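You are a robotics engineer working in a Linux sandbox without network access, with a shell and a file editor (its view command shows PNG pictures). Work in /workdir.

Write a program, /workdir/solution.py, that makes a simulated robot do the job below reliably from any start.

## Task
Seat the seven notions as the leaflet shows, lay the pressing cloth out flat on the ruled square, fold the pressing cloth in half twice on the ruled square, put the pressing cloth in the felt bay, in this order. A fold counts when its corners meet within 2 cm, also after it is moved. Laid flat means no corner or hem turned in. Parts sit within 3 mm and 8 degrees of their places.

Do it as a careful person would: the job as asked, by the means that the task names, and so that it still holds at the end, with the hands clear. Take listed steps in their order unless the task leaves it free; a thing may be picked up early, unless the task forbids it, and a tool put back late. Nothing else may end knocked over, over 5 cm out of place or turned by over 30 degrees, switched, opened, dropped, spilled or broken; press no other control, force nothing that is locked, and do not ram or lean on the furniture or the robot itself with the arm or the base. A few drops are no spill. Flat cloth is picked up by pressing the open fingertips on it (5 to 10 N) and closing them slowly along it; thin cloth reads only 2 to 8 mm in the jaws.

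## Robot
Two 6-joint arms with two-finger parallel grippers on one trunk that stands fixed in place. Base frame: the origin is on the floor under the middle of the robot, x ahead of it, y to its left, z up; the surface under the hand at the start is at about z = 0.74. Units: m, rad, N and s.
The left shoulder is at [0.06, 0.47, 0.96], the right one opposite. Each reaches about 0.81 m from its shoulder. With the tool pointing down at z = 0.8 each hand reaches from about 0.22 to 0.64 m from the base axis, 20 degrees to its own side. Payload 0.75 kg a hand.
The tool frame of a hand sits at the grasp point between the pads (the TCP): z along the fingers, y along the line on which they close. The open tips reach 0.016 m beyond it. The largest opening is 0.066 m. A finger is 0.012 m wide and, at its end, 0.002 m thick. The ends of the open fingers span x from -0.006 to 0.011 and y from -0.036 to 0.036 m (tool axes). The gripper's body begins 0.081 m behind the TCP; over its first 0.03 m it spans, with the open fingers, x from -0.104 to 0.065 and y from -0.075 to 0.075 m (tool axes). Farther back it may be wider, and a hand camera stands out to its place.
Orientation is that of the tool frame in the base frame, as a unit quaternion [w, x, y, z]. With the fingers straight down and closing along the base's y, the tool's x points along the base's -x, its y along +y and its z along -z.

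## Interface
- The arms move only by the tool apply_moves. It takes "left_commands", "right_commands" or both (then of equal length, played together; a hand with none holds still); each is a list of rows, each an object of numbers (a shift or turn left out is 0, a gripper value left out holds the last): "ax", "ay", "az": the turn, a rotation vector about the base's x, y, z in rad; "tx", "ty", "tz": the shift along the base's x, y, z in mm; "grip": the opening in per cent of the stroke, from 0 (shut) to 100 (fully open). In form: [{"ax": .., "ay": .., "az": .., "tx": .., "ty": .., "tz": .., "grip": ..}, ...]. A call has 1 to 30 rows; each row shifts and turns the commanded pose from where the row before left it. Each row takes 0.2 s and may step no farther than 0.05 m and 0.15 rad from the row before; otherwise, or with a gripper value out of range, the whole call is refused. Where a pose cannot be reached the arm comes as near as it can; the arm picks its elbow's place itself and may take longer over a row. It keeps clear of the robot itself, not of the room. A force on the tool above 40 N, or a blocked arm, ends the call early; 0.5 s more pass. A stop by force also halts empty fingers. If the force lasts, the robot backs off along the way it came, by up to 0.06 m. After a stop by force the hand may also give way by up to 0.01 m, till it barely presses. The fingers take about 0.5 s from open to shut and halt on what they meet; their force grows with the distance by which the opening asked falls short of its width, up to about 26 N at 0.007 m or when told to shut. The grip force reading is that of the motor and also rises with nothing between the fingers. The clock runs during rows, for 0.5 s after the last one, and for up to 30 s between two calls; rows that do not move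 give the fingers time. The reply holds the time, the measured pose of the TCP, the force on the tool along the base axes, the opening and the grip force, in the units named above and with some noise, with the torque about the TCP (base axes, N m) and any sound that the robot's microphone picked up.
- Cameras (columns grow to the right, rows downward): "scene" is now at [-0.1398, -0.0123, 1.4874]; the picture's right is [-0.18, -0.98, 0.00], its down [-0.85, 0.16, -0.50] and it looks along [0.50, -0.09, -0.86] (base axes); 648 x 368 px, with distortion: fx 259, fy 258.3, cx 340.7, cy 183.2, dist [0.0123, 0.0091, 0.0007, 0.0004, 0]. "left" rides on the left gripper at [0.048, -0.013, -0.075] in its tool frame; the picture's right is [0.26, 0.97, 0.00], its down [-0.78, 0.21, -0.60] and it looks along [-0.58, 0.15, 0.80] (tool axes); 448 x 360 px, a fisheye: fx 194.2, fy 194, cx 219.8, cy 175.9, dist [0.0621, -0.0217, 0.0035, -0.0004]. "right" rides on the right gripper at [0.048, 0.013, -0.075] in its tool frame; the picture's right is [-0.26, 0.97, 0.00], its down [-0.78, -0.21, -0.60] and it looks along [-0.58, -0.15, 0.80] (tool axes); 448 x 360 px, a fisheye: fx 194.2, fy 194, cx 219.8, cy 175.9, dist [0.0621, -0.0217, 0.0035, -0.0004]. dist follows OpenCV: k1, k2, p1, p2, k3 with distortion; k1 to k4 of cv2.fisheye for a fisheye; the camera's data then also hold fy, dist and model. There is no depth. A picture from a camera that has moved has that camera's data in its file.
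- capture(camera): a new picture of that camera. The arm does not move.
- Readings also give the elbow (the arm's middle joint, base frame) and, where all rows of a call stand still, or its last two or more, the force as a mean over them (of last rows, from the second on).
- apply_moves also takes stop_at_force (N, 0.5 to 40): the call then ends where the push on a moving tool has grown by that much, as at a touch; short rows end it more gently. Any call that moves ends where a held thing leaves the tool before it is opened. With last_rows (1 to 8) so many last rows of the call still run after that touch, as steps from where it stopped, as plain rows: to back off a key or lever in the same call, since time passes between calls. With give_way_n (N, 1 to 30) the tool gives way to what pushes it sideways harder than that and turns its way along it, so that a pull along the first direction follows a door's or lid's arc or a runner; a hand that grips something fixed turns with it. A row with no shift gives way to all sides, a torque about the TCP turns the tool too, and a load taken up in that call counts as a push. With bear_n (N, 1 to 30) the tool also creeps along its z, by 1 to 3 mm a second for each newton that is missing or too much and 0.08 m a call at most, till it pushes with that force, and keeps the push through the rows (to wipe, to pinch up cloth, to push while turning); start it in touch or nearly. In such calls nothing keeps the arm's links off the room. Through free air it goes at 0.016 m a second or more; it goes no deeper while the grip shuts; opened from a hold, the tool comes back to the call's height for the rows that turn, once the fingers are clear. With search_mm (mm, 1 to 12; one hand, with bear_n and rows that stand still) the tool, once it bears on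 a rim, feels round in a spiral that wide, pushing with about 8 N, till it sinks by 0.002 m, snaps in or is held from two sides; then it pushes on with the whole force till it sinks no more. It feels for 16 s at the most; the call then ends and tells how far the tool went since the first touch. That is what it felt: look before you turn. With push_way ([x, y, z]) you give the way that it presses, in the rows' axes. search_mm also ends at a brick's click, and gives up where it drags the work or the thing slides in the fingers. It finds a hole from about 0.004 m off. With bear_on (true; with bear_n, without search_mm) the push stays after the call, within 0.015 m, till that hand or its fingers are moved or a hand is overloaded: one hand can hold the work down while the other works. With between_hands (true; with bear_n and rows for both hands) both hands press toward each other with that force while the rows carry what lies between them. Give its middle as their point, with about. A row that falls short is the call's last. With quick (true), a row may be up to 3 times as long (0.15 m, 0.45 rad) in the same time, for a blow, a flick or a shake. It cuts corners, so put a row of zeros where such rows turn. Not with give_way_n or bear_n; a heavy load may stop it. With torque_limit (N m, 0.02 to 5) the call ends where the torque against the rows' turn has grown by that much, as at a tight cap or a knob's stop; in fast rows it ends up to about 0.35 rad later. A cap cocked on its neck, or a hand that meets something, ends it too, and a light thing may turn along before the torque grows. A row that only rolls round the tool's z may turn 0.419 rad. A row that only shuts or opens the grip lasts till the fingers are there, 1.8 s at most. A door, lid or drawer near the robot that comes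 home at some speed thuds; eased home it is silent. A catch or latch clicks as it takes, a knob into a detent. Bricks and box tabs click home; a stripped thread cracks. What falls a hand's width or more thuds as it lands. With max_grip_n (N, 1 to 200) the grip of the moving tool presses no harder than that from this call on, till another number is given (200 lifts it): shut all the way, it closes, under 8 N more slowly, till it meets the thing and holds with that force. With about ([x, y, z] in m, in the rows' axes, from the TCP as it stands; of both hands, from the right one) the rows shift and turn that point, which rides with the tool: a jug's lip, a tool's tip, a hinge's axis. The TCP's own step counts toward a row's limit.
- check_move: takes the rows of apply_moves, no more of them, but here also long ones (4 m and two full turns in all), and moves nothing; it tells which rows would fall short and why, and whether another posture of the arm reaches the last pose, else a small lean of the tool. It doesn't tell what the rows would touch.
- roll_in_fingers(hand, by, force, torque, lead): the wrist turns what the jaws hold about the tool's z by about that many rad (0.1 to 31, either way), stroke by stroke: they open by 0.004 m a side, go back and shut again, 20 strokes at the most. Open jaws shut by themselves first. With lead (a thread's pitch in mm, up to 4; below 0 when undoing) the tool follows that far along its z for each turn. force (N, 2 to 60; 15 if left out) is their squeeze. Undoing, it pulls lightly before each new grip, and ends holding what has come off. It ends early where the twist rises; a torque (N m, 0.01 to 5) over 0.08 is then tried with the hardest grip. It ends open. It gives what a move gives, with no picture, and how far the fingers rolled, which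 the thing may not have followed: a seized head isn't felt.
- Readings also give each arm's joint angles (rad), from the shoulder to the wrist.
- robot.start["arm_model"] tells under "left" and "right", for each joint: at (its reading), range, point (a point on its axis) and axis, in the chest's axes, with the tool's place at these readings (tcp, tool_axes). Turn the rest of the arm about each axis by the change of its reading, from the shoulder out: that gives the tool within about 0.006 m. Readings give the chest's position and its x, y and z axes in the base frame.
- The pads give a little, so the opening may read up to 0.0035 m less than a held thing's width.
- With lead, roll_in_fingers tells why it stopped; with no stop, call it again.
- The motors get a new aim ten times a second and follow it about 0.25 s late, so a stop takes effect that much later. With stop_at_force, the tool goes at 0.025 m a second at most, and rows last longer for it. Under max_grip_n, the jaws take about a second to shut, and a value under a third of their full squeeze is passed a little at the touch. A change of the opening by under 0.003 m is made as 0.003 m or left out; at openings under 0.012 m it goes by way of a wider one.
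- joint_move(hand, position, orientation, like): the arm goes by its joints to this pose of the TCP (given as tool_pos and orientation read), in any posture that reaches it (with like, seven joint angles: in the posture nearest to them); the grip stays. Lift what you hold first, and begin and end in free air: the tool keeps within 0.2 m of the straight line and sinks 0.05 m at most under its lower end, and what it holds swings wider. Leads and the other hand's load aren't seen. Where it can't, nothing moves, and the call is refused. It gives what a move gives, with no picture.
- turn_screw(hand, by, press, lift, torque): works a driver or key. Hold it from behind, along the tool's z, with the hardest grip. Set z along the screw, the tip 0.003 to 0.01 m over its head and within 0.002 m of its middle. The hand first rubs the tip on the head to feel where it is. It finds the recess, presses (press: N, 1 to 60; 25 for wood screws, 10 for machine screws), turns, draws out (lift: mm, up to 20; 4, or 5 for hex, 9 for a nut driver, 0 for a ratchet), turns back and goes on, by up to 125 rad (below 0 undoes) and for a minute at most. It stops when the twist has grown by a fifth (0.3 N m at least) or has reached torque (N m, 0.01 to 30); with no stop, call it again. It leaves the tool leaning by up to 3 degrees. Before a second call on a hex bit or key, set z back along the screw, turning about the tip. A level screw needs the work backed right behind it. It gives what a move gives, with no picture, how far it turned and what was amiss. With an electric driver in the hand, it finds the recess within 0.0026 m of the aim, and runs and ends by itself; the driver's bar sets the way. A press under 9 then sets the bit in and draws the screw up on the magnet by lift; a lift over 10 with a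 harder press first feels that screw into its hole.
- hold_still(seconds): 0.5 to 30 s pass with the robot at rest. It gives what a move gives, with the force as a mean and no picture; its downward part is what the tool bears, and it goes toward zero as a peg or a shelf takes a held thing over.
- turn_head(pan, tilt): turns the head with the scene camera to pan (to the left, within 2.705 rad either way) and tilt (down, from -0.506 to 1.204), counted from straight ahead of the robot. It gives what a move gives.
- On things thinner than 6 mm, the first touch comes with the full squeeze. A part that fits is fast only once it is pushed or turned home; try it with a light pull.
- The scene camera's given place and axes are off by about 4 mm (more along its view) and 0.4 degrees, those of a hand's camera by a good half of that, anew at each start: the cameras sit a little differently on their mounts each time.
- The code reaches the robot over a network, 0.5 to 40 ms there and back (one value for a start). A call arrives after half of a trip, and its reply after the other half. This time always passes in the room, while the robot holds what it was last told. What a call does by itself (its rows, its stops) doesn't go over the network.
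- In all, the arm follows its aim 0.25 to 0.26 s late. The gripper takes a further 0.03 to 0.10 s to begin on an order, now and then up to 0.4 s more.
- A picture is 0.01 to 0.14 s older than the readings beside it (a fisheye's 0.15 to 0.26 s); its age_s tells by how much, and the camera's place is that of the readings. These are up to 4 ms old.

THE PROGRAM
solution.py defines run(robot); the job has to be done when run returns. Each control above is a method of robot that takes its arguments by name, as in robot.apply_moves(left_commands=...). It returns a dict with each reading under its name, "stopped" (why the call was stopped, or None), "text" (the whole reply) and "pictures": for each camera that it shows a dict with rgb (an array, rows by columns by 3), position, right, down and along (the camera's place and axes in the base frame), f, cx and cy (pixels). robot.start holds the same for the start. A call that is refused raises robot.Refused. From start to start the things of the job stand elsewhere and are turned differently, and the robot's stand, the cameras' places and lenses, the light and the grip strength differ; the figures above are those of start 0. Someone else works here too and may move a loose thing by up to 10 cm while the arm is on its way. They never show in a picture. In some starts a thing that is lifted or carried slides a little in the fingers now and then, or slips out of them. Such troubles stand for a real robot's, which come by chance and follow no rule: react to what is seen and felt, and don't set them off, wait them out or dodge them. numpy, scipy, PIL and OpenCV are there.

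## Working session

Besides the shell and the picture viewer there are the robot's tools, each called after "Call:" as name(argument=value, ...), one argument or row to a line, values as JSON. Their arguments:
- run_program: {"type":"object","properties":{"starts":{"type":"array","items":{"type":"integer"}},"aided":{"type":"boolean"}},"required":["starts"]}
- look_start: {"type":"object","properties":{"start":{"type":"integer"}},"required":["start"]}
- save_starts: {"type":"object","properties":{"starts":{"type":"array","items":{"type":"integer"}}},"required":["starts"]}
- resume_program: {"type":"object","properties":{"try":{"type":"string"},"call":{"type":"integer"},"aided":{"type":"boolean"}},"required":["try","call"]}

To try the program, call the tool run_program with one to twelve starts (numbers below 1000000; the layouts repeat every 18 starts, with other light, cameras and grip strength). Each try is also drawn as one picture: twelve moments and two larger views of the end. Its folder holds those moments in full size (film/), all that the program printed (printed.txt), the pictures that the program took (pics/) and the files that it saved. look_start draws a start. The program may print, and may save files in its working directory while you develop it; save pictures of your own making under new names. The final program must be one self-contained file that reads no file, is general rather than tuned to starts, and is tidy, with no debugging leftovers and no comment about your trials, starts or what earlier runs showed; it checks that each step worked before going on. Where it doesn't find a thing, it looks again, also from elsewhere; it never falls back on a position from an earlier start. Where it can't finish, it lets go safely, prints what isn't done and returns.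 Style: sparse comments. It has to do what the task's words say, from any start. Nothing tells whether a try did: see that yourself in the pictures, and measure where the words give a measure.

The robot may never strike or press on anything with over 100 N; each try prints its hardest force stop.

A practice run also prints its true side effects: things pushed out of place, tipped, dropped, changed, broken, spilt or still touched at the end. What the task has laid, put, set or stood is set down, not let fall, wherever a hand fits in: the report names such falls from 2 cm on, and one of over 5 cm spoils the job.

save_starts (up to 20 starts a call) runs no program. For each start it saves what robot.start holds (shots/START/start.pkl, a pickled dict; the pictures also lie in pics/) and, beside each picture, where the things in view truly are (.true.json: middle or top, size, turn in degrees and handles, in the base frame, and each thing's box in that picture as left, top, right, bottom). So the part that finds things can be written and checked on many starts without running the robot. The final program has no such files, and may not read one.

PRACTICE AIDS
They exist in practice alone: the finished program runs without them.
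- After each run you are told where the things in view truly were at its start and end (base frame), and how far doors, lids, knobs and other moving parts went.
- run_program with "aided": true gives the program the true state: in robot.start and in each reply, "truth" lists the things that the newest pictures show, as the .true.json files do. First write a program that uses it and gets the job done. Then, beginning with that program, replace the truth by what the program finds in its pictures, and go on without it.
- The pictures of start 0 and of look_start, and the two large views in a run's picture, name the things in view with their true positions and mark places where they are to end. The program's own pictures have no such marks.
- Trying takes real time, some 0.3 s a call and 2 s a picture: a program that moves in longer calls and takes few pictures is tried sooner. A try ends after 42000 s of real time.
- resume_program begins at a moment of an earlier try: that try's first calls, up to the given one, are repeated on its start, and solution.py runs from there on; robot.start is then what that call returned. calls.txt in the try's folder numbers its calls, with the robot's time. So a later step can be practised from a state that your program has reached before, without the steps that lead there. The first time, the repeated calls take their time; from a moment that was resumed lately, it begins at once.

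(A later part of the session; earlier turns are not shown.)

View /workdir/view/a.png

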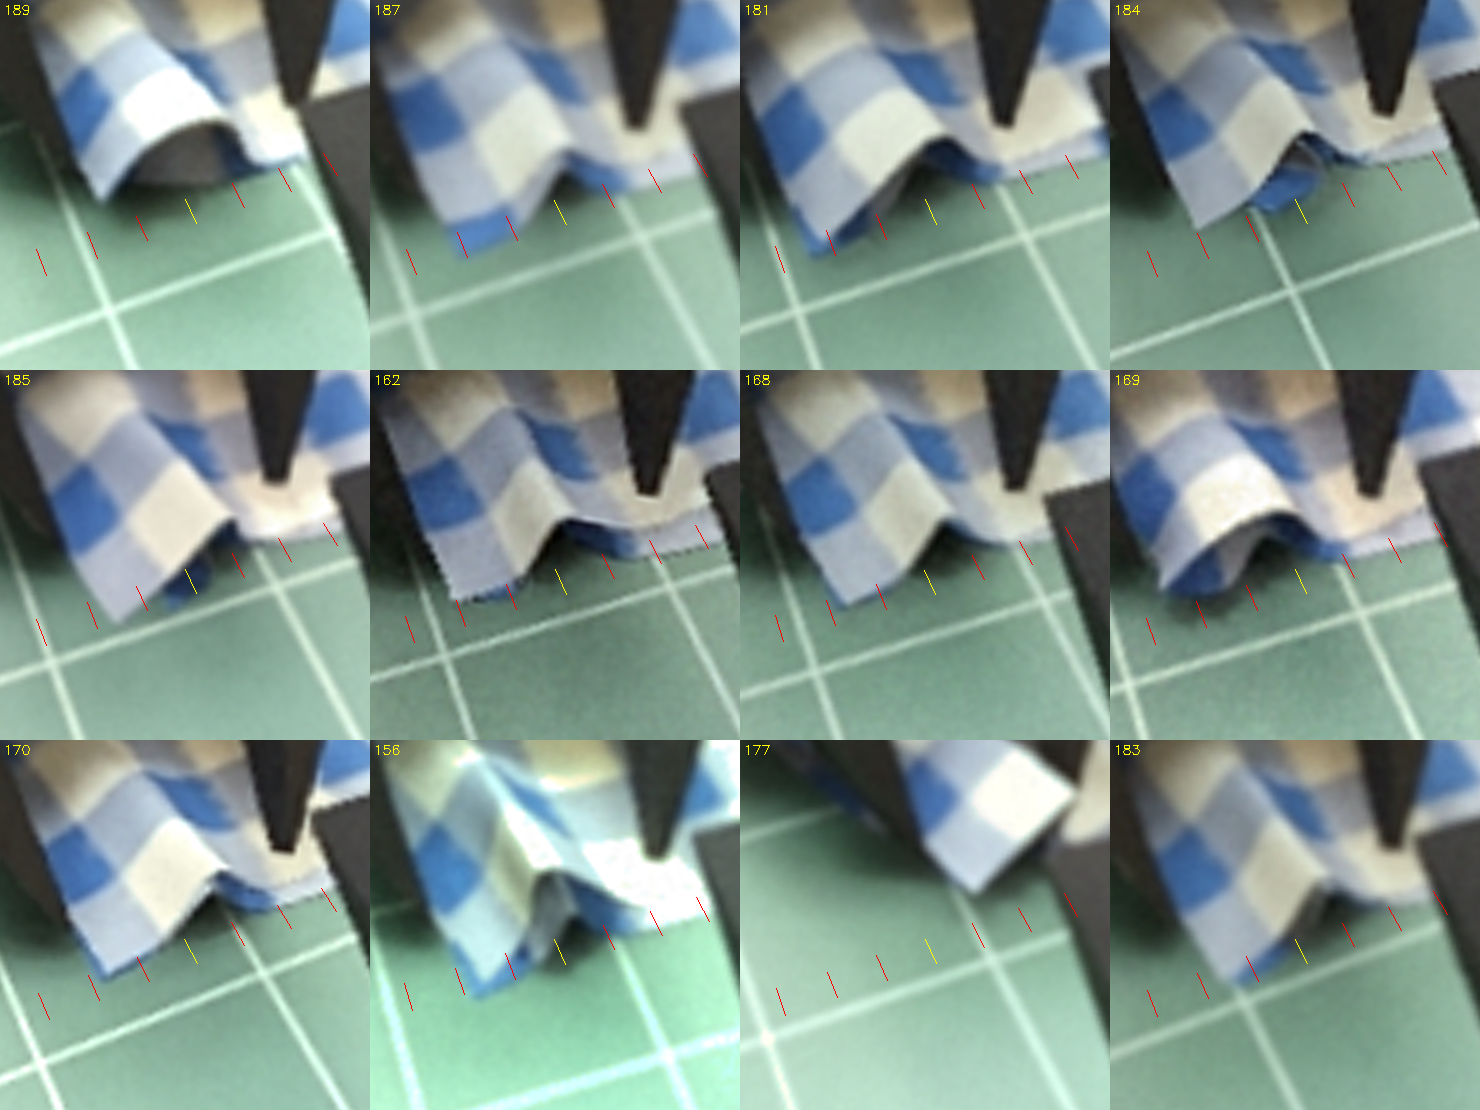

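```bash
cd /workdir; cat > t_clear.py <<'E'
from cv import *
rig=rig_of('227_start1002'); ahead=np.array([1.,0,0]); page=Page(rig,rig.arms,ahead); L,R=rig.arms; way=page.inward[R]
print(L.limits.T)
for cx,cy in ((0.262,-0.18),(0.262,-0.2),(0.262,-0.215),(0.275,-0.225),(0.262,-0.235),(0.335,-0.13),(0.29,-0.185)):
  corner=np.array([cx,cy,TABLE]); out=[]
  for lean in (0.6,0.7,0.75,0.8,0.9):
    lp=touching(corner+0.011*way+0.044*ahead,-np.pi/2,lean)
    q=L.solve(L.over([0.3,0.0,0.85]),L.zero); q=L.solve(lp.shifted([0,0.05,0.05]),q); q=L.solve(lp,q)
    out.append((lean,q[1:3].round(2).tolist(),round(1e3*length(L.true(q).p-lp.p))))
  print(cx,cy,out)
E
python3 t_clear.py; grep -h "loose_corner" runs/231_start177/log.txt runs/231_start156/log.txt runs/231_start170/log.txt runs/231_start183/log.txt; python3 - <<'E'
import pickle
for s in (177,156,170,183,181,189,162,184):
    L,S=pickle.load(open(f'/workdir/runs/231_start{s}/log.pkl','rb')); k=S[max(S)]; print(s,k['room'],k['mat'][0])
E
```

```text
[[-3.0543 -1.8151  0.0349 -3.0543 -1.8326 -3.0543]
 [ 3.0543  1.2217  3.1067  3.0543  2.1991  3.0543]]
0.262 -0.18 [(0.6, [1.13, 0.81], 0), (0.7, [1.09, 0.96], 0), (0.75, [1.07, 1.01], 0), (0.8, [1.06, 1.06], 0), (0.9, [1.05, 1.15], 0)]
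0.262 -0.2 [(0.6, [1.25, 0.57], 0), (0.7, [1.17, 0.78], 0), (0.75, [1.15, 0.85], 0), (0.8, [1.13, 0.91], 0), (0.9, [1.11, 1.01], 0)]
0.262 -0.215 [(0.6, [1.39, 0.3], 4), (0.7, [1.26, 0.59], 0), (0.75, [1.22, 0.69], 0), (0.8, [1.2, 0.77], 0), (0.9, [1.17, 0.89], 0)]
0.275 -0.225 [(0.6, [1.2, 0.45], 97), (0.7, [1.38, 0.34], 4), (0.75, [1.35, 0.43], 0), (0.8, [1.3, 0.57], 0), (0.9, [1.25, 0.73], 0)]
0.262 -0.235 [(0.6, [1.29, 0.46], 28), (0.7, [1.45, 0.2], 6), (0.75, [1.43, 0.27], 0), (0.8, [1.33, 0.5], 0), (0.9, [1.27, 0.69], 0)]
0.335 -0.13 [(0.6, [1.1, 0.89], 0), (0.7, [1.06, 1.01], 0), (0.75, [1.05, 1.06], 0), (0.8, [1.04, 1.1], 0), (0.9, [1.04, 1.17], 0)]
0.29 -0.185 [(0.6, [1.24, 0.59], 0), (0.7, [1.17, 0.78], 0), (0.75, [1.15, 0.86], 0), (0.8, [1.13, 0.91], 0), (0.9, [1.11, 1.01], 0)]
182 loose_corner [169, -35] [0.0, 66.1]
185 loose_corner [-130, -38] [0.0, 66.1]
240 loose_corner [168, -33] [0.0, 66.1]
243 loose_corner [-120, -41] [0.0, 66.1]
186 loose_corner [164, -5] [0.0, 66.0]
189 loose_corner [-131, -18] [0.0, 66.0]
180 loose_corner [169, -36] [0.0, 66.1]
183 loose_corner [-130, -33] [0.0, 66.1]
178 loose_corner [147, -45] [0.0, 65.8]
181 loose_corner [-151, -38] [0.0, 65.8]
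177 (0.0, (-0.2002778716657893, 0.19899430414818617)) [0.3981560667122095, -0.176009594467254, 0.74]
156 (0.0, (-0.20047999585423273, 0.1951214911030518)) [0.40638665776232524, -0.17485765637093073, 0.74]
170 (0.0, (-0.20052480023646682, 0.1888519055047829)) [0.3988554255633697, -0.174274588177775, 0.74]
183 (0.0, (-0.20035435159882822, 0.19305566554639642)) [0.4180461791119897, -0.18146083920661762, 0.74]
181 (0.0, (-0.20053793666236372, 0.19901182729661318)) [0.4046402588745013, -0.12974042696462967, 0.74]
189 (0.0, (-0.20040775276319633, 0.22242242000216766)) [0.4092308558244896, -0.1335971974458737, 0.74]
162 (0.0, (-0.20024297528492752, 0.18306736364948037)) [0.40606572783695677, -0.07997032398087776, 0.74]
184 (0.0, (-0.20047897268552053, 0.19103461483716455)) [0.45336535024967345, -0.12375122316373544, 0.74]
```

```bash
cd /workdir && ls && wc -l src/*.py && cat src/h_fold.py
```

```text
all.sh
an1.py
an2.py
an3.py
an4.py
an5.py
bak_src_087
bak_src_109
bak_src_143
bak_src_166
bak_src_176
bak_src_181
bak_src_202
bak_src_207
bak_src_217
bak_src_224
bak_src_227
bak_src_230
both.sh
build.py
by.py
cl.py
cm.py
common.py
cs.py
cu.py
cv.py
cv2_.py
cv3.py
cv4.py
cv5.py
cv6.py
dev.py
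devhook.py
e.py
e1.py
e10.py
e11.py
e12.py
e13.py
e14.py
e15.py
e16.py
e17.py
e18.py
e19.py
e2.py
e20.py
e21.py
e22.py
e23.py
e24.py
e25.py
e26.py
e27.py
e28.py
e29.py
e3.py
e30.py
e31.py
e32.py
e33.py
e34.py
e35.py
e36.py
e37.py
e38.py
e39.py
e4.py
e40.py
e41.py
e42.py
e43.py
e44.py
e45.py
e46.py
e47.py
e48.py
e49.py
e5.py
e50.py
e51.py
e52.py
e53.py
e54.py
e55.py
e56.py
e57.py
e58.py
e59.py
e6.py
e60.py
e61.py
e62.py
e63.py
e64.py
e65.py
e66.py
e67.py
e68.py
e7.py
e70.py
e71.py
e72.py
e73.py
e74.py
e75.py
e76.py
e77.py
e78.py
e79.py
e8.py
e80.py
e81.py
e82.py
e83.py
e84.py
e85.py
e86.py
e87.py
e88.py
e9.py
ed1.py
ed2.py
ed3.py
ed4.py
ed5.py
ed6.py
ed7.py
ed8.py
ed9.py
ep.py
fs.py
geo.py
held.pkl
hf.py
holds.pkl
hp.py
hp2.py
hv.py
hw.py
hw2.py
hw3.py
hw4.py
hz.py
kin.py
last.py
lg.sh
matfit.py
mont.py
nv.py
old
p.sh
pics
pk.py
plot.py
pnp0.pkl
pnp5.pkl
pull_square.txt
runs
sh.py
sheet.py
shots
solution.py
solution_227.py
sp.py
sq.py
sq2.py
src
st.py
st2.py
start0
sub.py
t1.py
t62.py
t_all.py
t_ang.py
t_arc2.py
t_arch.py
t_area.py
t_ben.py
t_c1.py
t_cand.py
t_clear.py
t_cloth.py
t_depth.py
t_det.py
t_det2.py
t_det3.py
t_diag.py
t_drag.py
t_enc.py
t_f1.py
t_find.py
t_finger.py
t_fl.py
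t_flat.py
t_flip.py
t_gap.py
t_hand.py
t_held.py
t_held2.py
t_hold.py
t_hold2.py
t_init.py
t_ins.py
t_land.py
t_len.py
t_lim.py
t_m.py
t_mat.py
t_mat2.py
t_ov.py
t_ov2.py
t_ov3.py
t_pair.py
t_pen.py
t_pen2.py
t_pin.py
t_pink.py
t_prof.py
t_prof2.py
t_prof3.py
t_q.py
t_r.py
t_reach.py
t_reg.py
t_roll.py
t_spot.py
t_spot2.py
t_swing.py
t_tab.py
t_tab2.py
t_tape.py
t_thim.py
t_thim2.py
t_tray.py
t_tray2.py
t_tray3.py
t_turn.py
t_wb.py
t_wheel.py
t_z.py
tape.pkl
tb.py
tilt.py
tk.py
tr.py
tr2.py
tr3.py
ts.py
tv.py
v2.sh
v229.py
v229b.py
v230.py
v231.py
v231b.py
v3.sh
v4.sh
vbay.py
view
x.sh
zc.py
zk.py
zn.py
zs.py
zz.py
   275 src/a_geometry.py
   307 src/b_robot.py
   152 src/c_mat.py
   245 src/d_cloth_sight.py
   126 src/e_tray_sight.py
   177 src/f_notion_sight.py
   427 src/f_notions.py
   519 src/g_cloth.py
   305 src/h_fold.py
   176 src/i_job.py
  2709 total
BITE = 0.057


class Crease:
    """Pinches up both ends of the middle line, lets the halves hang together and lays them down trailing."""

    WIDTH = 0.035
    DROP = 0.138

    def __init__(self, rig, left, right):
        self.rig = rig
        self.along = unit(at_height(right - left, 0))
        self.ahead = np.cross(UP, self.along)
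        self.ends = {rig.left: at_height(left, TABLE), rig.right: at_height(right, TABLE)}
        self.finish = (rig.mat([max(0.285 - rig.mat.p[0], -0.125), 0, 0]) - (left + right) / 2) @ self.ahead
        self.start = (rig.mat([0.155, 0, 0]) - (left + right) / 2) @ self.ahead
        for least in np.arange(0.1, 0.7, 0.03):
            self.poses = {arm: self.astride(arm, least) for arm in rig.arms}
            if apart(*self.poses.values(), OPENING) > 0.02:
                break

    def astride(self, arm, least):
        inward = arm.side * self.along
        poses = [touching(self.ends[arm] + 0.016 * inward, bearing(inward), lean) for lean in np.arange(least, 0.72, 0.03)]
        return next((pose for pose in poses if arm.reaches(pose, REACH)), poses[-1])

    def at(self, x, z, back=0.0):
        poses = {}
        for arm, pose in self.poses.items():
            tip = pose([0, 0, TIP]) + self.ahead * x + UP * z - arm.side * self.along * 0.002
            yaw, lean = yaw_and_lean(pose.R)
            for more in np.arange(0, 0.5, 0.02):
                R = tool_axes(yaw, lean + (more * heading(arm.outward(tip)) + back * self.ahead)[:2])
                poses[arm] = Pose(tip - R @ [0, 0, TIP], R)
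                if arm.reaches(poses[arm]):
                    break
        return poses

    def carry(self, *stations):
        poses = [self.at(*station) for station in stations]
        return self.rig.move({arm: [station[arm] for station in poses] for arm in self.poses}, 0.012)

    def take(self):
        gather(self.rig, self.poses, self.WIDTH, 6.0)
        return self.carry((0, 0.03)) and all(map(holds_cloth, self.poses))

    def lay(self):
        rig, drop = self.rig, self.DROP
        if not self.carry((0, drop + 0.02), (self.start, drop + 0.025, 0.38)):
            return False
        rig.pause(1.0)
        path = [(0.0, drop + 0.007), (0.4, drop - 0.011), (0.55, drop - 0.027), (0.71, 0.6 * drop), (0.86, 0.33 * drop),
                (0.96, 0.018), (1.0, 0.012)]
        done = self.carry(*[(self.start + (self.finish - self.start) * t, z, np.interp(t, [0.5, 1], [0.38, 0.2])) for t, z in path])
        rig.let_go(rig.arms, 0.03, 5)
        rig.move({arm: [arm.pose.shifted(UP * z - self.ahead * 0.012) for z in (0.04, 0.1)] for arm in rig.arms}, 0.015)
        return done


def first_fold(rig, whole):
    corners = whole.sheet()
    crease = Crease(rig, (corners[0].p + corners[3].p) / 2, (corners[1].p + corners[2].p) / 2)
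    hover(rig, crease.poses)
    ends = []
    for arm, guess in crease.ends.items():
        close, inward = close_map(rig, arm), arm.side * crease.along
        cloth = close if close.view.sure and close.hem_near(guess, inward) is not None else whole
        hem = cloth.hem_near(guess, inward)
        if hem is None:
            return False
        ends.append(cloth.band_edge(hem, inward, whole.blue_side(crease.ahead)))
    crease = Crease(rig, *ends)
    rig.folded_side = -crease.ahead
    rig.top_checks = [whole.blue_side(way) @ way > 0 for way in (crease.along, -crease.ahead)]
    return crease.take() and crease.lay()


def strip_place(rig):
    return rig.mat * flat_pose(max(0.412 - rig.mat.p[0], -0.015), 0.04 + rig.cloth_y, 0, 0)


def turn_strip(rig, cloth):
    """Turns the once folded cloth a quarter turn under two fingertips, so that its fold lies on the left."""
    def moved(spot, t):
        goal = strip_place(rig)([0, min(0.6 * give, 0.025), 0])
        return centre + (goal - centre) * min(1, 1.6 * t) + turn(UP * angle * t) @ (spot - centre) * (1 + 0.02 * min(1, 4 * t))

    corners = cloth.sheet()
    centre = middle_of(corners)
    angle = wrap(bearing(rig.mat.R[:, 0]) - bearing(corners[0].p + corners[3].p - corners[1].p - corners[2].p))
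    for give in np.arange(0, 0.07, 0.005):
        spots = [at_height(corner.p + inset @ corner.hems, TABLE) for corner, inset in zip(corners, ([0.035 + give, 0.04], [0.04, 0.035]))]
        if length(rig.left.lean_to_reach(moved(spots[0], 1) + UP * TIP)) < 0.75:
            break
    rig.folded_side = rig.mat.R[:, 1]
    return draw_along(rig, {arm: [fingertip(arm, moved(spot, t), arm.outward(spot) + angle * (t - middle)) for t in np.linspace(0, 1, 28)]
                            for arm, spot, middle in zip(rig.arms, spots, (0.6, 0.2))})


def arch_hem(rig, hem, inward, lean, widths):
    """Takes the left fingers astride a hem to these widths while the one on the cloth stays put, which arches all layers.

    The hand tilts by their thickness, so that the outer finger skims the mat, and less if that finger sticks.
    """
    def at(width):
        p = at_height(hem, TABLE + thickness / 2) + inward * (BITE + 0.004 * (1 - width / OPENING) - width / 2)
        tilt = turn(np.cross(inward, UP) * thickness / max(width, 0.02))
        return Pose(p - tilt @ p, tilt) * touching(p, bearing(inward) - np.pi / 2, lean)

    arm, thickness = rig.left, 0.0006
    hover(rig, {arm: at(OPENING)})
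    look_on_mat(rig, arm)
    pressed = press(rig, {arm: at(OPENING)}, {arm: OPENING}, 4.0)
    while pressed and widths and thickness > -0.003:
        steps = np.linspace(arm.width, widths[0], int(abs(arm.width - widths[0]) / 0.004) + 2)[1:]
        if rig.play({arm: [at(width) for width in steps]}, {arm: steps}, 4.0, stop_at_force=20):
            widths = widths[1:]
        else:
            thickness -= 0.001


def look_down(rig, p, ahead, height=0.001):
    """The cloth round p as the right camera shows it from above."""
    rig.make_way(rig.right)
    spot = at_height(p, TABLE + 0.06) - ahead * np.clip(p[0] - 0.46, 0, 0.06)
    hover(rig, {rig.right: fingertip(rig.right, spot, bearing(ahead))})
    return close_map(rig, rig.right, height)


def loose_corner(rig, p, inward, height=0.001):
    """Where the corners on the strip's right side lie, seen from close by; inward runs along the strip."""
    ahead = inward * np.sign(inward @ rig.mat.R[:, 0])
    cloth, left = look_down(rig, p, ahead, height), np.cross(UP, ahead)
    for way, along in ((left, 0.025 * inward), (inward, 0.016 * left)):
        hem = cloth.hem_near(p + along, way, 0.011)
        p = p if hem is None else hem - along
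    return at_height(p, TABLE)


class SideGrip:
    """Hands that point in from their own sides and take cloth by its faces, with one finger under it."""

    LEANS = {"left": 1.0, "right": 1.08}
    SHUT_LEAN = 0.82

    def __init__(self, rig, arms, ahead):
        self.rig, self.ahead = rig, ahead
        self.inward = {arm: arm.side * np.cross(ahead, UP) for arm in arms}

    def leaning(self, arm, tip, lean, width=0.0, page=0.0, swing=0.0):
        """The pose with the lower fingertip at tip, rolled over by the angle page and swung ahead."""
        R = turn(UP * arm.side * swing) @ tool_axes(bearing(self.ahead) + arm.side * page, lean * self.inward[arm][:2])
        return Pose(tip + R[:, 1] * np.sign(R[2, 1]) * width / 2 - R @ [0, 0, TIP], R)

    def under(self, arm, edge, depth, z=0.0):
        return {arm: self.leaning(arm, at_height(edge, TABLE + z) + depth * self.inward[arm], self.LEANS[arm.name], OPENING)}

    def slip_under(self, arm, edge, depths):
        self.rig.move(self.under(arm, edge, -0.016, 0.009), 0.02)
        self.rig.settle(self.under(arm, edge, -0.01, 0.0025), 0.001)
        for depth in depths:
            self.rig.move(self.under(arm, edge, depth, 0.002), 0.003)

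    def shut(self, arm):
        """The hand stands still, so that the lower finger lifts the layers and the upper one drags none."""
        self.rig.grip({arm: 0.0}, int(arm.width / 0.005) + 1)
        self.rig.grip({arm: 0.0})

    def give_up(self, *arms):
        self.rig.move({arm: self.leaning(arm, at_height(tip_of(arm), TABLE + 0.009), self.SHUT_LEAN) for arm in arms}, 0.008)
        self.rig.let_go(arms, 0.016, 2)
        self.rig.move({arm: [arm.pose.shifted(UP * z - self.inward[arm] * out) for out, z in ((0.035, 0.004), (0.04, 0.07))]
                       for arm in arms}, 0.008)


class Page(SideGrip):
    """Takes the near end of the strip from both sides and turns it onto the far end."""

    FROM_END = 0.021
    HELD = 0.029

    def leave_arch(self):
        rig, arm = self.rig, self.rig.left
        rig.move({arm: arm.pose.shifted(UP * 0.004)}, 0.004)
        rig.let_go([arm], min(arm.width + 0.02, 0.056), 2)
        rig.move({arm: arm.pose.shifted(-0.07 * arm.pose.R[:, 2])}, 0.02)

    def take_hems(self, corner):
        """The right finger goes under both loose layers while the left hand holds them in an arch."""
        rig, arm, middle = self.rig, self.rig.right, corner + 0.036 * self.ahead
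        hover(rig, self.under(arm, middle, -0.04))
        look_on_mat(rig, arm)
        arch_hem(rig, corner + 0.011 * self.inward[arm], self.ahead, 0.8, [0.032, 0.044])
        self.slip_under(arm, middle, [0.015])
        rig.grip({arm: 0.044}, 5)
        self.leave_arch()
        self.shut(arm)

    def take_fold(self, corner):
        """An arch leaves the fold's end clear of the mat."""
        rig, arm = self.rig, self.rig.left
        arch_hem(rig, corner + 0.014 * self.inward[arm], self.ahead, 0.55, [0.024])
        self.leave_arch()
        hover(rig, self.under(arm, corner + 0.035 * self.ahead, -0.02))
        tip = close_map(rig, arm).outermost(corner + 0.014 * self.ahead, unit(2 * self.ahead + self.inward[arm]), 0.04)
        self.slip_under(arm, (corner if tip is None else tip) + self.FROM_END * self.ahead, [0, 0.013])
        self.shut(arm)

    def holds(self, arm):
        """Whether the left hand has the fold, or the right one two flat layers, neither fewer nor a bunch."""
        return 0.0016 < arm.width < 0.012 if arm is self.rig.left else 0.00175 < arm.width < 0.00245

    def landing(self, before, near, far):
        """Draws the strip taut and gives the points at which the fingertips must land."""
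        rig, ahead = self.rig, self.ahead
        pulled = {}
        for arm, way in self.inward.items():
            tip = at_height(tip_of(arm), TABLE + self.HELD) - 0.011 * way
            pulled[arm] = self.leaning(arm, tip - 0.7 * ahead * min((tip - near[arm]) @ ahead - 0.008, tip[0] - 0.27), self.SHUT_LEAN)
        rig.move(pulled, 0.004)
        rig.pause()
        after = ClothMap(rig.scene(), rig.mat, free=rig.free)
        far = {arm: far[arm] + after.shift_since(before, far[arm] + 0.03 * (way - ahead)) for arm, way in self.inward.items()}
        rig.bottom_corner = far[rig.right]
        return {arm: far[arm] + depth * self.inward[arm] - flap * ahead
                for arm, (depth, flap) in zip(rig.arms, ((0.016, self.FROM_END - 0.002), self.flap(after.view)))}

    def flap(self, view):
        """How far the side and the end of the strip will stand out from the right hand's fingertips."""
        rig, tip = self.rig, tip_of(self.rig.right)
        cloth = ClothMap(view, rig.mat, 0.001, tip[2] - TABLE)
        x, y = ((cloth.plan.points[cloth.mask] - tip) @ np.c_[self.ahead, self.inward[rig.right]]).T
        end = min(((x < 0.004) & (np.abs(y + 0.01) < 0.01)).sum() * cloth.plan.cell ** 2 / 0.02, 0.04)
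        side = -np.percentile(np.append(y[(x < 0.004) & (np.abs(y + 0.02) < 0.03)], -0.02), 2)
        return np.clip(0.0167 + 0.8 * side - 0.68 * end, 0.014, 0.027), 0.0105 + 0.62 * end

    def arc(self, arm, end, swing, roll):
        start, pages = at_height(tip_of(arm), TABLE) + 0.002 * self.inward[arm], np.linspace(0, np.pi, 50)[1:]
        return [self.leaning(arm, start + (end - start) * t + UP * (self.HELD * (1 - t) + 0.085 * np.sin(page)),
                             self.SHUT_LEAN + 0.13 * t + 0.3 * np.sin(page), 0, roll * page / np.pi, swing * t ** 2)
                for page, t in zip(pages, (1 - np.cos(pages)) / 2)]

    def turn_onto(self, ends):
        rig, paths, releases = self.rig, {}, {}
        widths = np.linspace(0, 0.016, 4)[1:]
        excess = length(ends[rig.left] - ends[rig.right]) - length(tip_of(rig.left) - tip_of(rig.right)) + 0.004
        for arm, share, height in zip(rig.arms, (0.85, 0.15), (0.018, 0.013)):
            end = ends[arm] + share * max(excess, 0) * self.inward[arm] + UP * height
            swing = next((swing for swing in np.arange(0, 0.8, 0.05)
                          if arm.reaches(self.leaning(arm, end, 0.95, 0, np.pi, swing), REACH)), 0.8)
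            q = arm.q
            for pose in self.arc(arm, end, swing, np.pi)[::4]:
                q = arm.solve(pose, q)
            roll = np.pi - max(0, abs(q[-1]) + 0.12 - arm.limits[-1, 1])
            paths[arm] = self.arc(arm, end, swing, roll)
            releases[arm] = [self.leaning(arm, end, 0.95, width, roll, swing) for width in widths]
        done = rig.play(paths) and all(map(holds_cloth, rig.arms))
        if not rig.settle({arm: path[-1] for arm, path in paths.items()}, 0.002, 2):
            rig.settle({rig.right: paths[rig.right][-1]}, 0.003, 2)
        rig.play(releases, dict.fromkeys(rig.arms, widths))
        rig.let_go(rig.arms, widths[-1], 1)
        rig.move({arm: [path[-1].shifted(shift) for shift in (0.04 * back + UP * 0.004, 0.05 * back + UP * 0.08)]
                  for arm, path in releases.items() for back in [-unit(at_height(arm.pose.R[:, 2], 0))]}, 0.008)
        rig.play({arm: [arm.true(arm.q * [1, 1, 1, 1, 1, 1 - t]) for t in np.linspace(0, 0.8, 18)] for arm in rig.arms})
        return done


def second_fold(rig, cloth):
    for _ in range(2):
        if square_up(rig, cloth, strip_place(rig), [(-0.105, 0.04), (0.105, -0.02)], 0.02, 0.06):
            cloth = survey(rig)
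            if not lies_as(cloth, TURNED_STRIP):
                return False
    corners = cloth.sheet()
    ahead = lengthwise(corners)
    page = Page(rig, rig.arms, ahead)
    far = {rig.left: at_height(corners[3].p, TABLE), rig.right: loose_corner(rig, corners[2].p, -ahead)}
    near = {rig.left: at_height(corners[0].p, TABLE), rig.right: loose_corner(rig, corners[1].p, ahead)}
    page.take_hems(near[rig.right])
    if not page.holds(rig.right):
        page.give_up(rig.right)
        return False
    page.take_fold(near[rig.left])
    ends = page.landing(cloth, near, far)
    if not all(map(page.holds, rig.arms)):
        page.give_up(*rig.arms)
        return False
    rig.folded_side = -ahead
    return page.turn_onto(ends)


def slide_folded(rig, start, end, angle=0.0):
    """Slides folded cloth under the right hand's open fingers and then turns it."""
    def at(p, yaw):
        poses = [touching(at_height(p, TABLE + 0.002), yaw, lean) for lean in np.arange(0, 0.75, 0.01)]
        return next((pose for pose in poses if arm.reaches(pose, REACH - 0.008)), poses[-1])

    arm = rig.right
    yaw, end = arm.outward(start), at_height(end, TABLE + 0.002)
    path = [at(p, yaw) for p in np.linspace(start, end, int(length(end - start) / 0.007) + 2)]
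    path += [touching(end, yaw + angle * t, 0) for t in np.linspace(0, 1, int(abs(angle) / 0.08) + 1)[1:]]
    hover(rig, {arm: path[0]})
    done = press(rig, {arm: path[0]}, {arm: OPENING}) and rig.play({arm: path}, loads=6.0)
    lift(rig, arm)
    return done
```

```bash
cd /workdir && cat src/i_job.py && diff bak_src_227/h_fold.py src/h_fold.py
```

```text
WHOLE, STRIP, TURNED_STRIP, QUARTER = (1, 1), (1, 0.5), (0.5, 1), (0.5, 0.5)
CORNER_GAP = 0.017
SLIPPED = 0.014


def lies_as(cloth, shape, leeway=1):
    """Whether the cloth is a rectangle with these parts of its width across and along the ruled square."""
    corners = cloth.sheet()
    return (corners is not None and abs(cloth.area / (np.prod(shape) * CLOTH ** 2) - 0.99) < 0.13 * leeway
            and np.abs(sides_of(corners) - CLOTH * np.array(shape * 2)).max() < 0.035 * leeway)


def reshape(rig, cloth, step, before, after):
    """The cloth once the step has given it its new shape; None if it has lost the old one instead."""
    for _ in range(7):
        if cloth is None or not lies_as(cloth, before):
            break
        if not step(rig, cloth):
            put_down(rig)
        cloth = survey(rig)
        if lies_as(cloth, after):
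            return cloth
    return None


def fold(rig, cloth):
    cloth = reshape(rig, cloth, first_fold, WHOLE, STRIP)
    cloth = reshape(rig, cloth, turn_strip, STRIP, TURNED_STRIP)
    return reshape(rig, cloth, second_fold, TURNED_STRIP, QUARTER)


def take_by_fold(rig, cloth):
    """Takes all four layers at the middle of the fold on the right, while the left hand keeps them from shifting."""
    arm, corners = rig.right, cloth.sheet()
    grip = SideGrip(rig, [arm], lengthwise(corners))
    edge, left = at_height(0.495 * corners[1].p + 0.505 * corners[2].p, TABLE), grip.inward[arm]
    hover(rig, grip.under(arm, edge, -0.02))
    seen = close_map(rig, arm, 0.006).outermost(edge - 0.025 * grip.ahead, left, 0.02)
    if seen is None or abs((seen - edge) @ left) > 0.016:
        return False
    put_finger(rig, rig.left, at_height((corners[0].p + corners[3].p) / 2, TABLE + 0.003) - 0.03 * left, 5.0)
    grip.slip_under(arm, edge + left * ((seen - edge) @ left), [0.006, 0.014])
    grip.shut(arm)
    lift(rig, rig.left, by=0.09)
    if arm.width < 0.002:
        grip.give_up(arm)
        return False
    return True


def lay_in_bay(rig):
    """Draws the cloth by its fold over the wall of the bay, so that the loose corners trail and stay flat."""
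    def at(y, z, width=0.0):
        return grip.leaning(arm, rig.tray(BAY + [-0.004, y, z]), 0.76, width)

    arm, left = rig.right, rig.tray.R[:, 1]
    grip, widths = SideGrip(rig, [arm], rig.tray.R[:, 0]), np.linspace(0, 0.016, 4)[1:]
    rig.move({arm: [arm.pose.shifted(UP * 0.025 - 0.01 * left), at(0.19, 0.06), at(0.08, 0.06), at(0, 0.05), at(-0.05, 0.035),
                    at(-0.045, 0.009)]}, 0.009)
    rig.play({arm: [at(-0.045, 0.009, width) for width in widths]}, {arm: widths})
    rig.let_go([arm], widths[-1], 1)
    rig.move({arm: [arm.pose.shifted(UP * 0.015 - 0.02 * left), arm.pose.shifted(UP * 0.08 - 0.06 * left)]}, 0.008)


def open_corner(rig, cloth):
    """Where the four corners of the twice folded cloth lie; the first of its hems runs to the second fold."""
    corners = cloth.sheet()
    fold = heading(bearing(rig.folded_side) + wrap(bearing(lengthwise(corners)) - bearing(rig.folded_side), np.pi / 2))
    hems = np.array([fold, np.cross(fold, UP)])
    return Corner(min((corner.p for corner in corners), key=lambda p: p @ hems.sum(0)), hems, rig.top_checks)


def overhang(rig, cloth):
    """How far the upper half hides the corners of the lower one, along either hem."""
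    guess = open_corner(rig, cloth)
    top = look_down(rig, guess.p, -guess.hems[0], 0.004).top_corner(guess)
    return np.zeros(2) if top is None else np.maximum(guess.hems @ (rig.bottom_corner - top.tip), 0)


def top_in_bay(rig):
    """The top corner of the cloth if all of it lies inside the walls."""
    checks = find_checks(survey(rig).view, rig.mat)
    if checks is None or (np.abs(rig.tray.local(checks) - BAY)[:, :2] > BAY_SIZE / 2).any():
        return None
    guess = corner_in_bay(rig, checks)
    hover(rig, {rig.right: fingertip(rig.right, guess.p + [-0.04, 0, 0.03], bearing(rig.tray.R[:, 0]))})
    return ClothMap(rig.look(rig.right), Pose(rig.tray(BAY), rig.tray.R), 0.001, BOARD + 0.004, size=BAY_SIZE).top_corner(guess)


def corners_meet(top, hidden):
    """Whether the top corner, what stands out under it and the hidden corners, which lag as they trail, lie together."""
    return top.misfit < 0.6 and top.from_fold < 0.162 and length(np.maximum(top.inset, hidden * [1.35, 1.2])) < CORNER_GAP


def match_corners(rig, top):
    """Draws a top layer that has slipped back onto the corners beneath, and spreads the pinch again under pressure."""
    arm, pose = rig.right, take_top_layer(rig, top)
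    if pose is not None:
        press(rig, {arm: pose.shifted(0.8 * at_height(top.beneath - top.p, 0))}, {arm: 0.0}, 4.5)
    rig.let_go([arm], 0.04, 7)
    lift(rig, arm)
    return top_in_bay(rig)


def stow(rig, cloth, notions):
    """Turns the second fold to the right and draws the cloth into the bay by it; its top corner there, or None."""
    goal = rig.mat([min(0.425 - rig.mat.p[0], 0.02), rig.cloth_y + 0.035, 0])
    for _ in range(7):
        middle = middle_of(cloth.sheet())
        angle = wrap(bearing(-rig.tray.R[:, 1]) - bearing(open_corner(rig, cloth).hems[0]))
        if abs(angle) > 0.3 or length(middle - goal) > 0.035:
            slide_folded(rig, middle, goal, angle + np.clip(angle / 2, -0.3, 0.3))
            rig.folded_side = -rig.tray.R[:, 1]
        else:
            find_tray(rig, notions)
            if take_by_fold(rig, cloth):
                lay_in_bay(rig)
                top = top_in_bay(rig)
                if top is not None:
                    return top
        cloth = survey(rig)
        if not lies_as(cloth, QUARTER, 2):
            break
    return None


def open_out(rig, top):
    """Unrolls badly folded cloth out of the bay and hangs it by the two corners of its top layer."""
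    draw_from_bay(rig, top)
    let_go, cloth = at_height(tip_of(rig.right), TABLE), survey(rig)
    rig.folded_side = -rig.mat.R[:, 0]
    found = cloth.corners(let_go, 0.06)
    if not found or cloth.area < 0.33 * CLOTH ** 2:
        return False
    end = cloth.outermost(rig.mat.p, unit(rig.mat.R @ [-1, 1, 0]), MAT[0])
    hem = unit(found[0].p - end)
    other = Corner(end + hem * max(length(found[0].p - end) - 0.285, 0), np.array([hem, np.cross(UP, hem)]),
                   (1 - top.blue[0], top.blue[1]))
    taken = (take_corner(rig, rig.left, found[0], 1, surroundings(rig))
             and take_corner(rig, rig.right, other, 1, surroundings(rig) + hand_solids(rig.left.pose), covering=True))
    return lay_taken(rig, taken, 1)


def fold_and_stow(rig, notions):
    top = None
    for _ in range(12):
        spread = hang_and_lay(rig) if top is None else open_out(rig, top)
        cloth, top = fold(rig, smooth(rig)) if spread else None, None
        if cloth is not None:
            hidden = overhang(rig, cloth)
            top = stow(rig, cloth, notions)
            for _ in range(3):
                if top is not None and length(top.inset) > SLIPPED:
                    top = match_corners(rig, top)
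            if top is not None and corners_meet(top, hidden):
                rig.park(*rig.arms)
                return
    raise Failed("no attempt left the cloth neatly folded in the bay")


def run(robot):
    rig, left_to_do = Rig(robot), "seating the notions, folding the cloth and stowing it"
    try:
        rig.park(*rig.arms)
        calibrate_scene(rig)
        for arm in rig.arms[::-1]:
            rig.make_way(arm)
            calibrate_arm(rig, arm)
        notions = seat_notions(rig)
        left_to_do = "folding the cloth and stowing it"
        make_room(rig, notions)
        fold_and_stow(rig, notions)
    except (Failed, robot.Refused) as trouble:
        put_down(rig)
        rig.park(*rig.arms)
        print(f"Not done: {left_to_do} ({trouble}).")
1c1
< TWO_LAYERS = 0.0005
---
> BITE = 0.057
100,101c100,101
< def pinch_edge(rig, spots, bite, shut, lean, load, thickness):
<     """Closes on hems from outside while the finger on the cloth stays put, which keeps the layers together.
---
> def arch_hem(rig, hem, inward, lean, widths):
>     """Takes the left fingers astride a hem to these widths while the one on the cloth stays put, which arches all layers.
103,104c103
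<     spots gives each hand its point on the hem, the direction into the cloth and its yaw. The hand tilts by the
<     thickness of the layers, so that the outer finger skims the mat, and less if that finger sticks.
---
>     The hand tilts by their thickness, so that the outer finger skims the mat, and less if that finger sticks.
106,108c105,106
<     def at(arm, width):
<         p, inward, yaw = spots[arm]
<         p = at_height(p, TABLE + thickness / 2) + inward * (bite + 0.004 * (1 - width / OPENING) - width / 2)
---
>     def at(width):
>         p = at_height(hem, TABLE + thickness / 2) + inward * (BITE + 0.004 * (1 - width / OPENING) - width / 2)
110c108
<         return Pose(p - tilt @ p, tilt) * touching(p, yaw, lean)
---
>         return Pose(p - tilt @ p, tilt) * touching(p, bearing(inward) - np.pi / 2, lean)
112,124c110,119
<     poses = {arm: at(arm, OPENING) for arm in spots}
<     hover(rig, poses)
<     for arm in spots:
<         look_on_mat(rig, arm)
<     if not press(rig, poses, dict.fromkeys(spots, OPENING), load):
<         return False
<     for _ in range(4):
<         width = max(arm.width for arm in spots)
<         widths = np.linspace(width, shut, int(abs(width - shut) / 0.004) + 2)[1:]
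<         if rig.play({arm: [at(arm, width) for width in widths] for arm in spots}, dict.fromkeys(spots, widths), load, stop_at_force=20):
<             return True
<         thickness -= 0.001
<     return False
---
>     arm, thickness = rig.left, 0.0006
>     hover(rig, {arm: at(OPENING)})
>     look_on_mat(rig, arm)
>     pressed = press(rig, {arm: at(OPENING)}, {arm: OPENING}, 4.0)
>     while pressed and widths and thickness > -0.003:
>         steps = np.linspace(arm.width, widths[0], int(abs(arm.width - widths[0]) / 0.004) + 2)[1:]
>         if rig.play({arm: [at(width) for width in steps]}, {arm: steps}, 4.0, stop_at_force=20):
>             widths = widths[1:]
>         else:
>             thickness -= 0.001
160,178c155,173
<     def under(self, edges, depth, z):
<         return {arm: self.leaning(arm, edges[arm] + depth * way + UP * z, self.LEANS[arm.name], OPENING)
<                 for arm, way in self.inward.items()}
< 
<     def scoop(self, edges, entry):
<         """The hands stand still as they shut, so that the lower finger lifts the layers and the upper one drags none."""
<         rig = self.rig
<         rig.move(self.under(edges, -0.016, 0.009), 0.02)
<         rig.settle(self.under(edges, -0.01, entry[0][1] + 0.0005), 0.001)
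<         for depth, z in entry:
<             rig.move(self.under(edges, depth, z), 0.003)
<         rig.grip(dict.fromkeys(edges, 0.0), 14)
<         rig.grip(dict.fromkeys(edges, 0.0))
< 
<     def give_up(self):
<         self.rig.move({arm: self.leaning(arm, at_height(tip_of(arm), TABLE + 0.009), self.SHUT_LEAN) for arm in self.inward}, 0.008)
<         self.rig.let_go(self.inward, 0.016, 2)
<         self.rig.move({arm: [arm.pose.shifted(UP * z - way * out) for out, z in ((0.035, 0.004), (0.04, 0.07))]
<                        for arm, way in self.inward.items()}, 0.008)
---
>     def under(self, arm, edge, depth, z=0.0):
>         return {arm: self.leaning(arm, at_height(edge, TABLE + z) + depth * self.inward[arm], self.LEANS[arm.name], OPENING)}
> 
>     def slip_under(self, arm, edge, depths):
>         self.rig.move(self.under(arm, edge, -0.016, 0.009), 0.02)
>         self.rig.settle(self.under(arm, edge, -0.01, 0.0025), 0.001)
>         for depth in depths:
>             self.rig.move(self.under(arm, edge, depth, 0.002), 0.003)
> 
>     def shut(self, arm):
>         """The hand stands still, so that the lower finger lifts the layers and the upper one drags none."""
>         self.rig.grip({arm: 0.0}, int(arm.width / 0.005) + 1)
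>         self.rig.grip({arm: 0.0})
> 
>     def give_up(self, *arms):
>         self.rig.move({arm: self.leaning(arm, at_height(tip_of(arm), TABLE + 0.009), self.SHUT_LEAN) for arm in arms}, 0.008)
>         self.rig.let_go(arms, 0.016, 2)
>         self.rig.move({arm: [arm.pose.shifted(UP * z - self.inward[arm] * out) for out, z in ((0.035, 0.004), (0.04, 0.07))]
>                        for arm in arms}, 0.008)
185,187d179
<     ENTRY = [(0.003, 0.002), (0.016, 0.002)]
<     BITE = 0.057
<     ARCH = 0.024
190,214c182,211
<     def raise_end(self, near):
<         """Arches the end, which then stays clear of the mat."""
<         rig = self.rig
<         spots = {arm: (near[arm] + 0.014 * way, self.ahead, bearing(way)) for arm, way in self.inward.items()}
<         pinch_edge(rig, spots, self.BITE, self.ARCH, 0.55, 4.0, TWO_LAYERS)
<         rig.move({arm: arm.pose.shifted(UP * 0.004) for arm in rig.arms}, 0.004)
<         rig.let_go(rig.arms, self.ARCH + 0.02, 2)
<         lift(rig, *rig.arms)
< 
<     def take(self, near):
<         edges = {arm: p + (0.014 + self.FROM_END) * self.ahead for arm, p in near.items()}
<         hover(self.rig, self.under(edges, -0.02, 0))
<         for arm, way in self.inward.items():
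<             tip = close_map(self.rig, arm).outermost(edges[arm] - self.FROM_END * self.ahead, unit(2 * self.ahead + way), 0.04)
<             if tip is None:
<                 return False
<             edges[arm] = at_height(tip - 0.003 * way, TABLE) + self.FROM_END * self.ahead
<         self.scoop(edges, self.ENTRY)
<         return True
< 
<     def is_held(self):
<         """Whether the left hand has the fold and the right one two flat layers, neither fewer nor a bunch."""
<         rig = self.rig
<         leeway = 0.00025 if rig.spoilt_grips < 3 else 0.00035
<         return 0.0016 < rig.left.width < 0.012 and abs(rig.right.width - 0.002) < leeway
---
>     def leave_arch(self):
>         rig, arm = self.rig, self.rig.left
>         rig.move({arm: arm.pose.shifted(UP * 0.004)}, 0.004)
>         rig.let_go([arm], min(arm.width + 0.02, 0.056), 2)
>         rig.move({arm: arm.pose.shifted(-0.07 * arm.pose.R[:, 2])}, 0.02)
> 
>     def take_hems(self, corner):
>         """The right finger goes under both loose layers while the left hand holds them in an arch."""
>         rig, arm, middle = self.rig, self.rig.right, corner + 0.036 * self.ahead
>         hover(rig, self.under(arm, middle, -0.04))
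>         look_on_mat(rig, arm)
>         arch_hem(rig, corner + 0.011 * self.inward[arm], self.ahead, 0.8, [0.032, 0.044])
>         self.slip_under(arm, middle, [0.015])
>         rig.grip({arm: 0.044}, 5)
>         self.leave_arch()
>         self.shut(arm)
> 
>     def take_fold(self, corner):
>         """An arch leaves the fold's end clear of the mat."""
>         rig, arm = self.rig, self.rig.left
>         arch_hem(rig, corner + 0.014 * self.inward[arm], self.ahead, 0.55, [0.024])
>         self.leave_arch()
>         hover(rig, self.under(arm, corner + 0.035 * self.ahead, -0.02))
>         tip = close_map(rig, arm).outermost(corner + 0.014 * self.ahead, unit(2 * self.ahead + self.inward[arm]), 0.04)
>         self.slip_under(arm, (corner if tip is None else tip) + self.FROM_END * self.ahead, [0, 0.013])
>         self.shut(arm)
> 
>     def holds(self, arm):
>         """Whether the left hand has the fold, or the right one two flat layers, neither fewer nor a bunch."""
>         return 0.0016 < arm.width < 0.012 if arm is self.rig.left else 0.00175 < arm.width < 0.00245
282,283c279,281
<     page.raise_end(near)
<     if not page.take(near):
---
>     page.take_hems(near[rig.right])
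>     if not page.holds(rig.right):
>         page.give_up(rig.right)
284a283
>     page.take_fold(near[rig.left])
286,291c285,289
<     if page.is_held():
<         rig.folded_side, rig.spoilt_grips = -ahead, 0
<         return page.turn_onto(ends)
<     rig.spoilt_grips += 1
<     page.give_up()
<     return False
---
>     if not all(map(page.holds, rig.arms)):
>         page.give_up(*rig.arms)
>         return False
>     rig.folded_side = -ahead
>     return page.turn_onto(ends)
```

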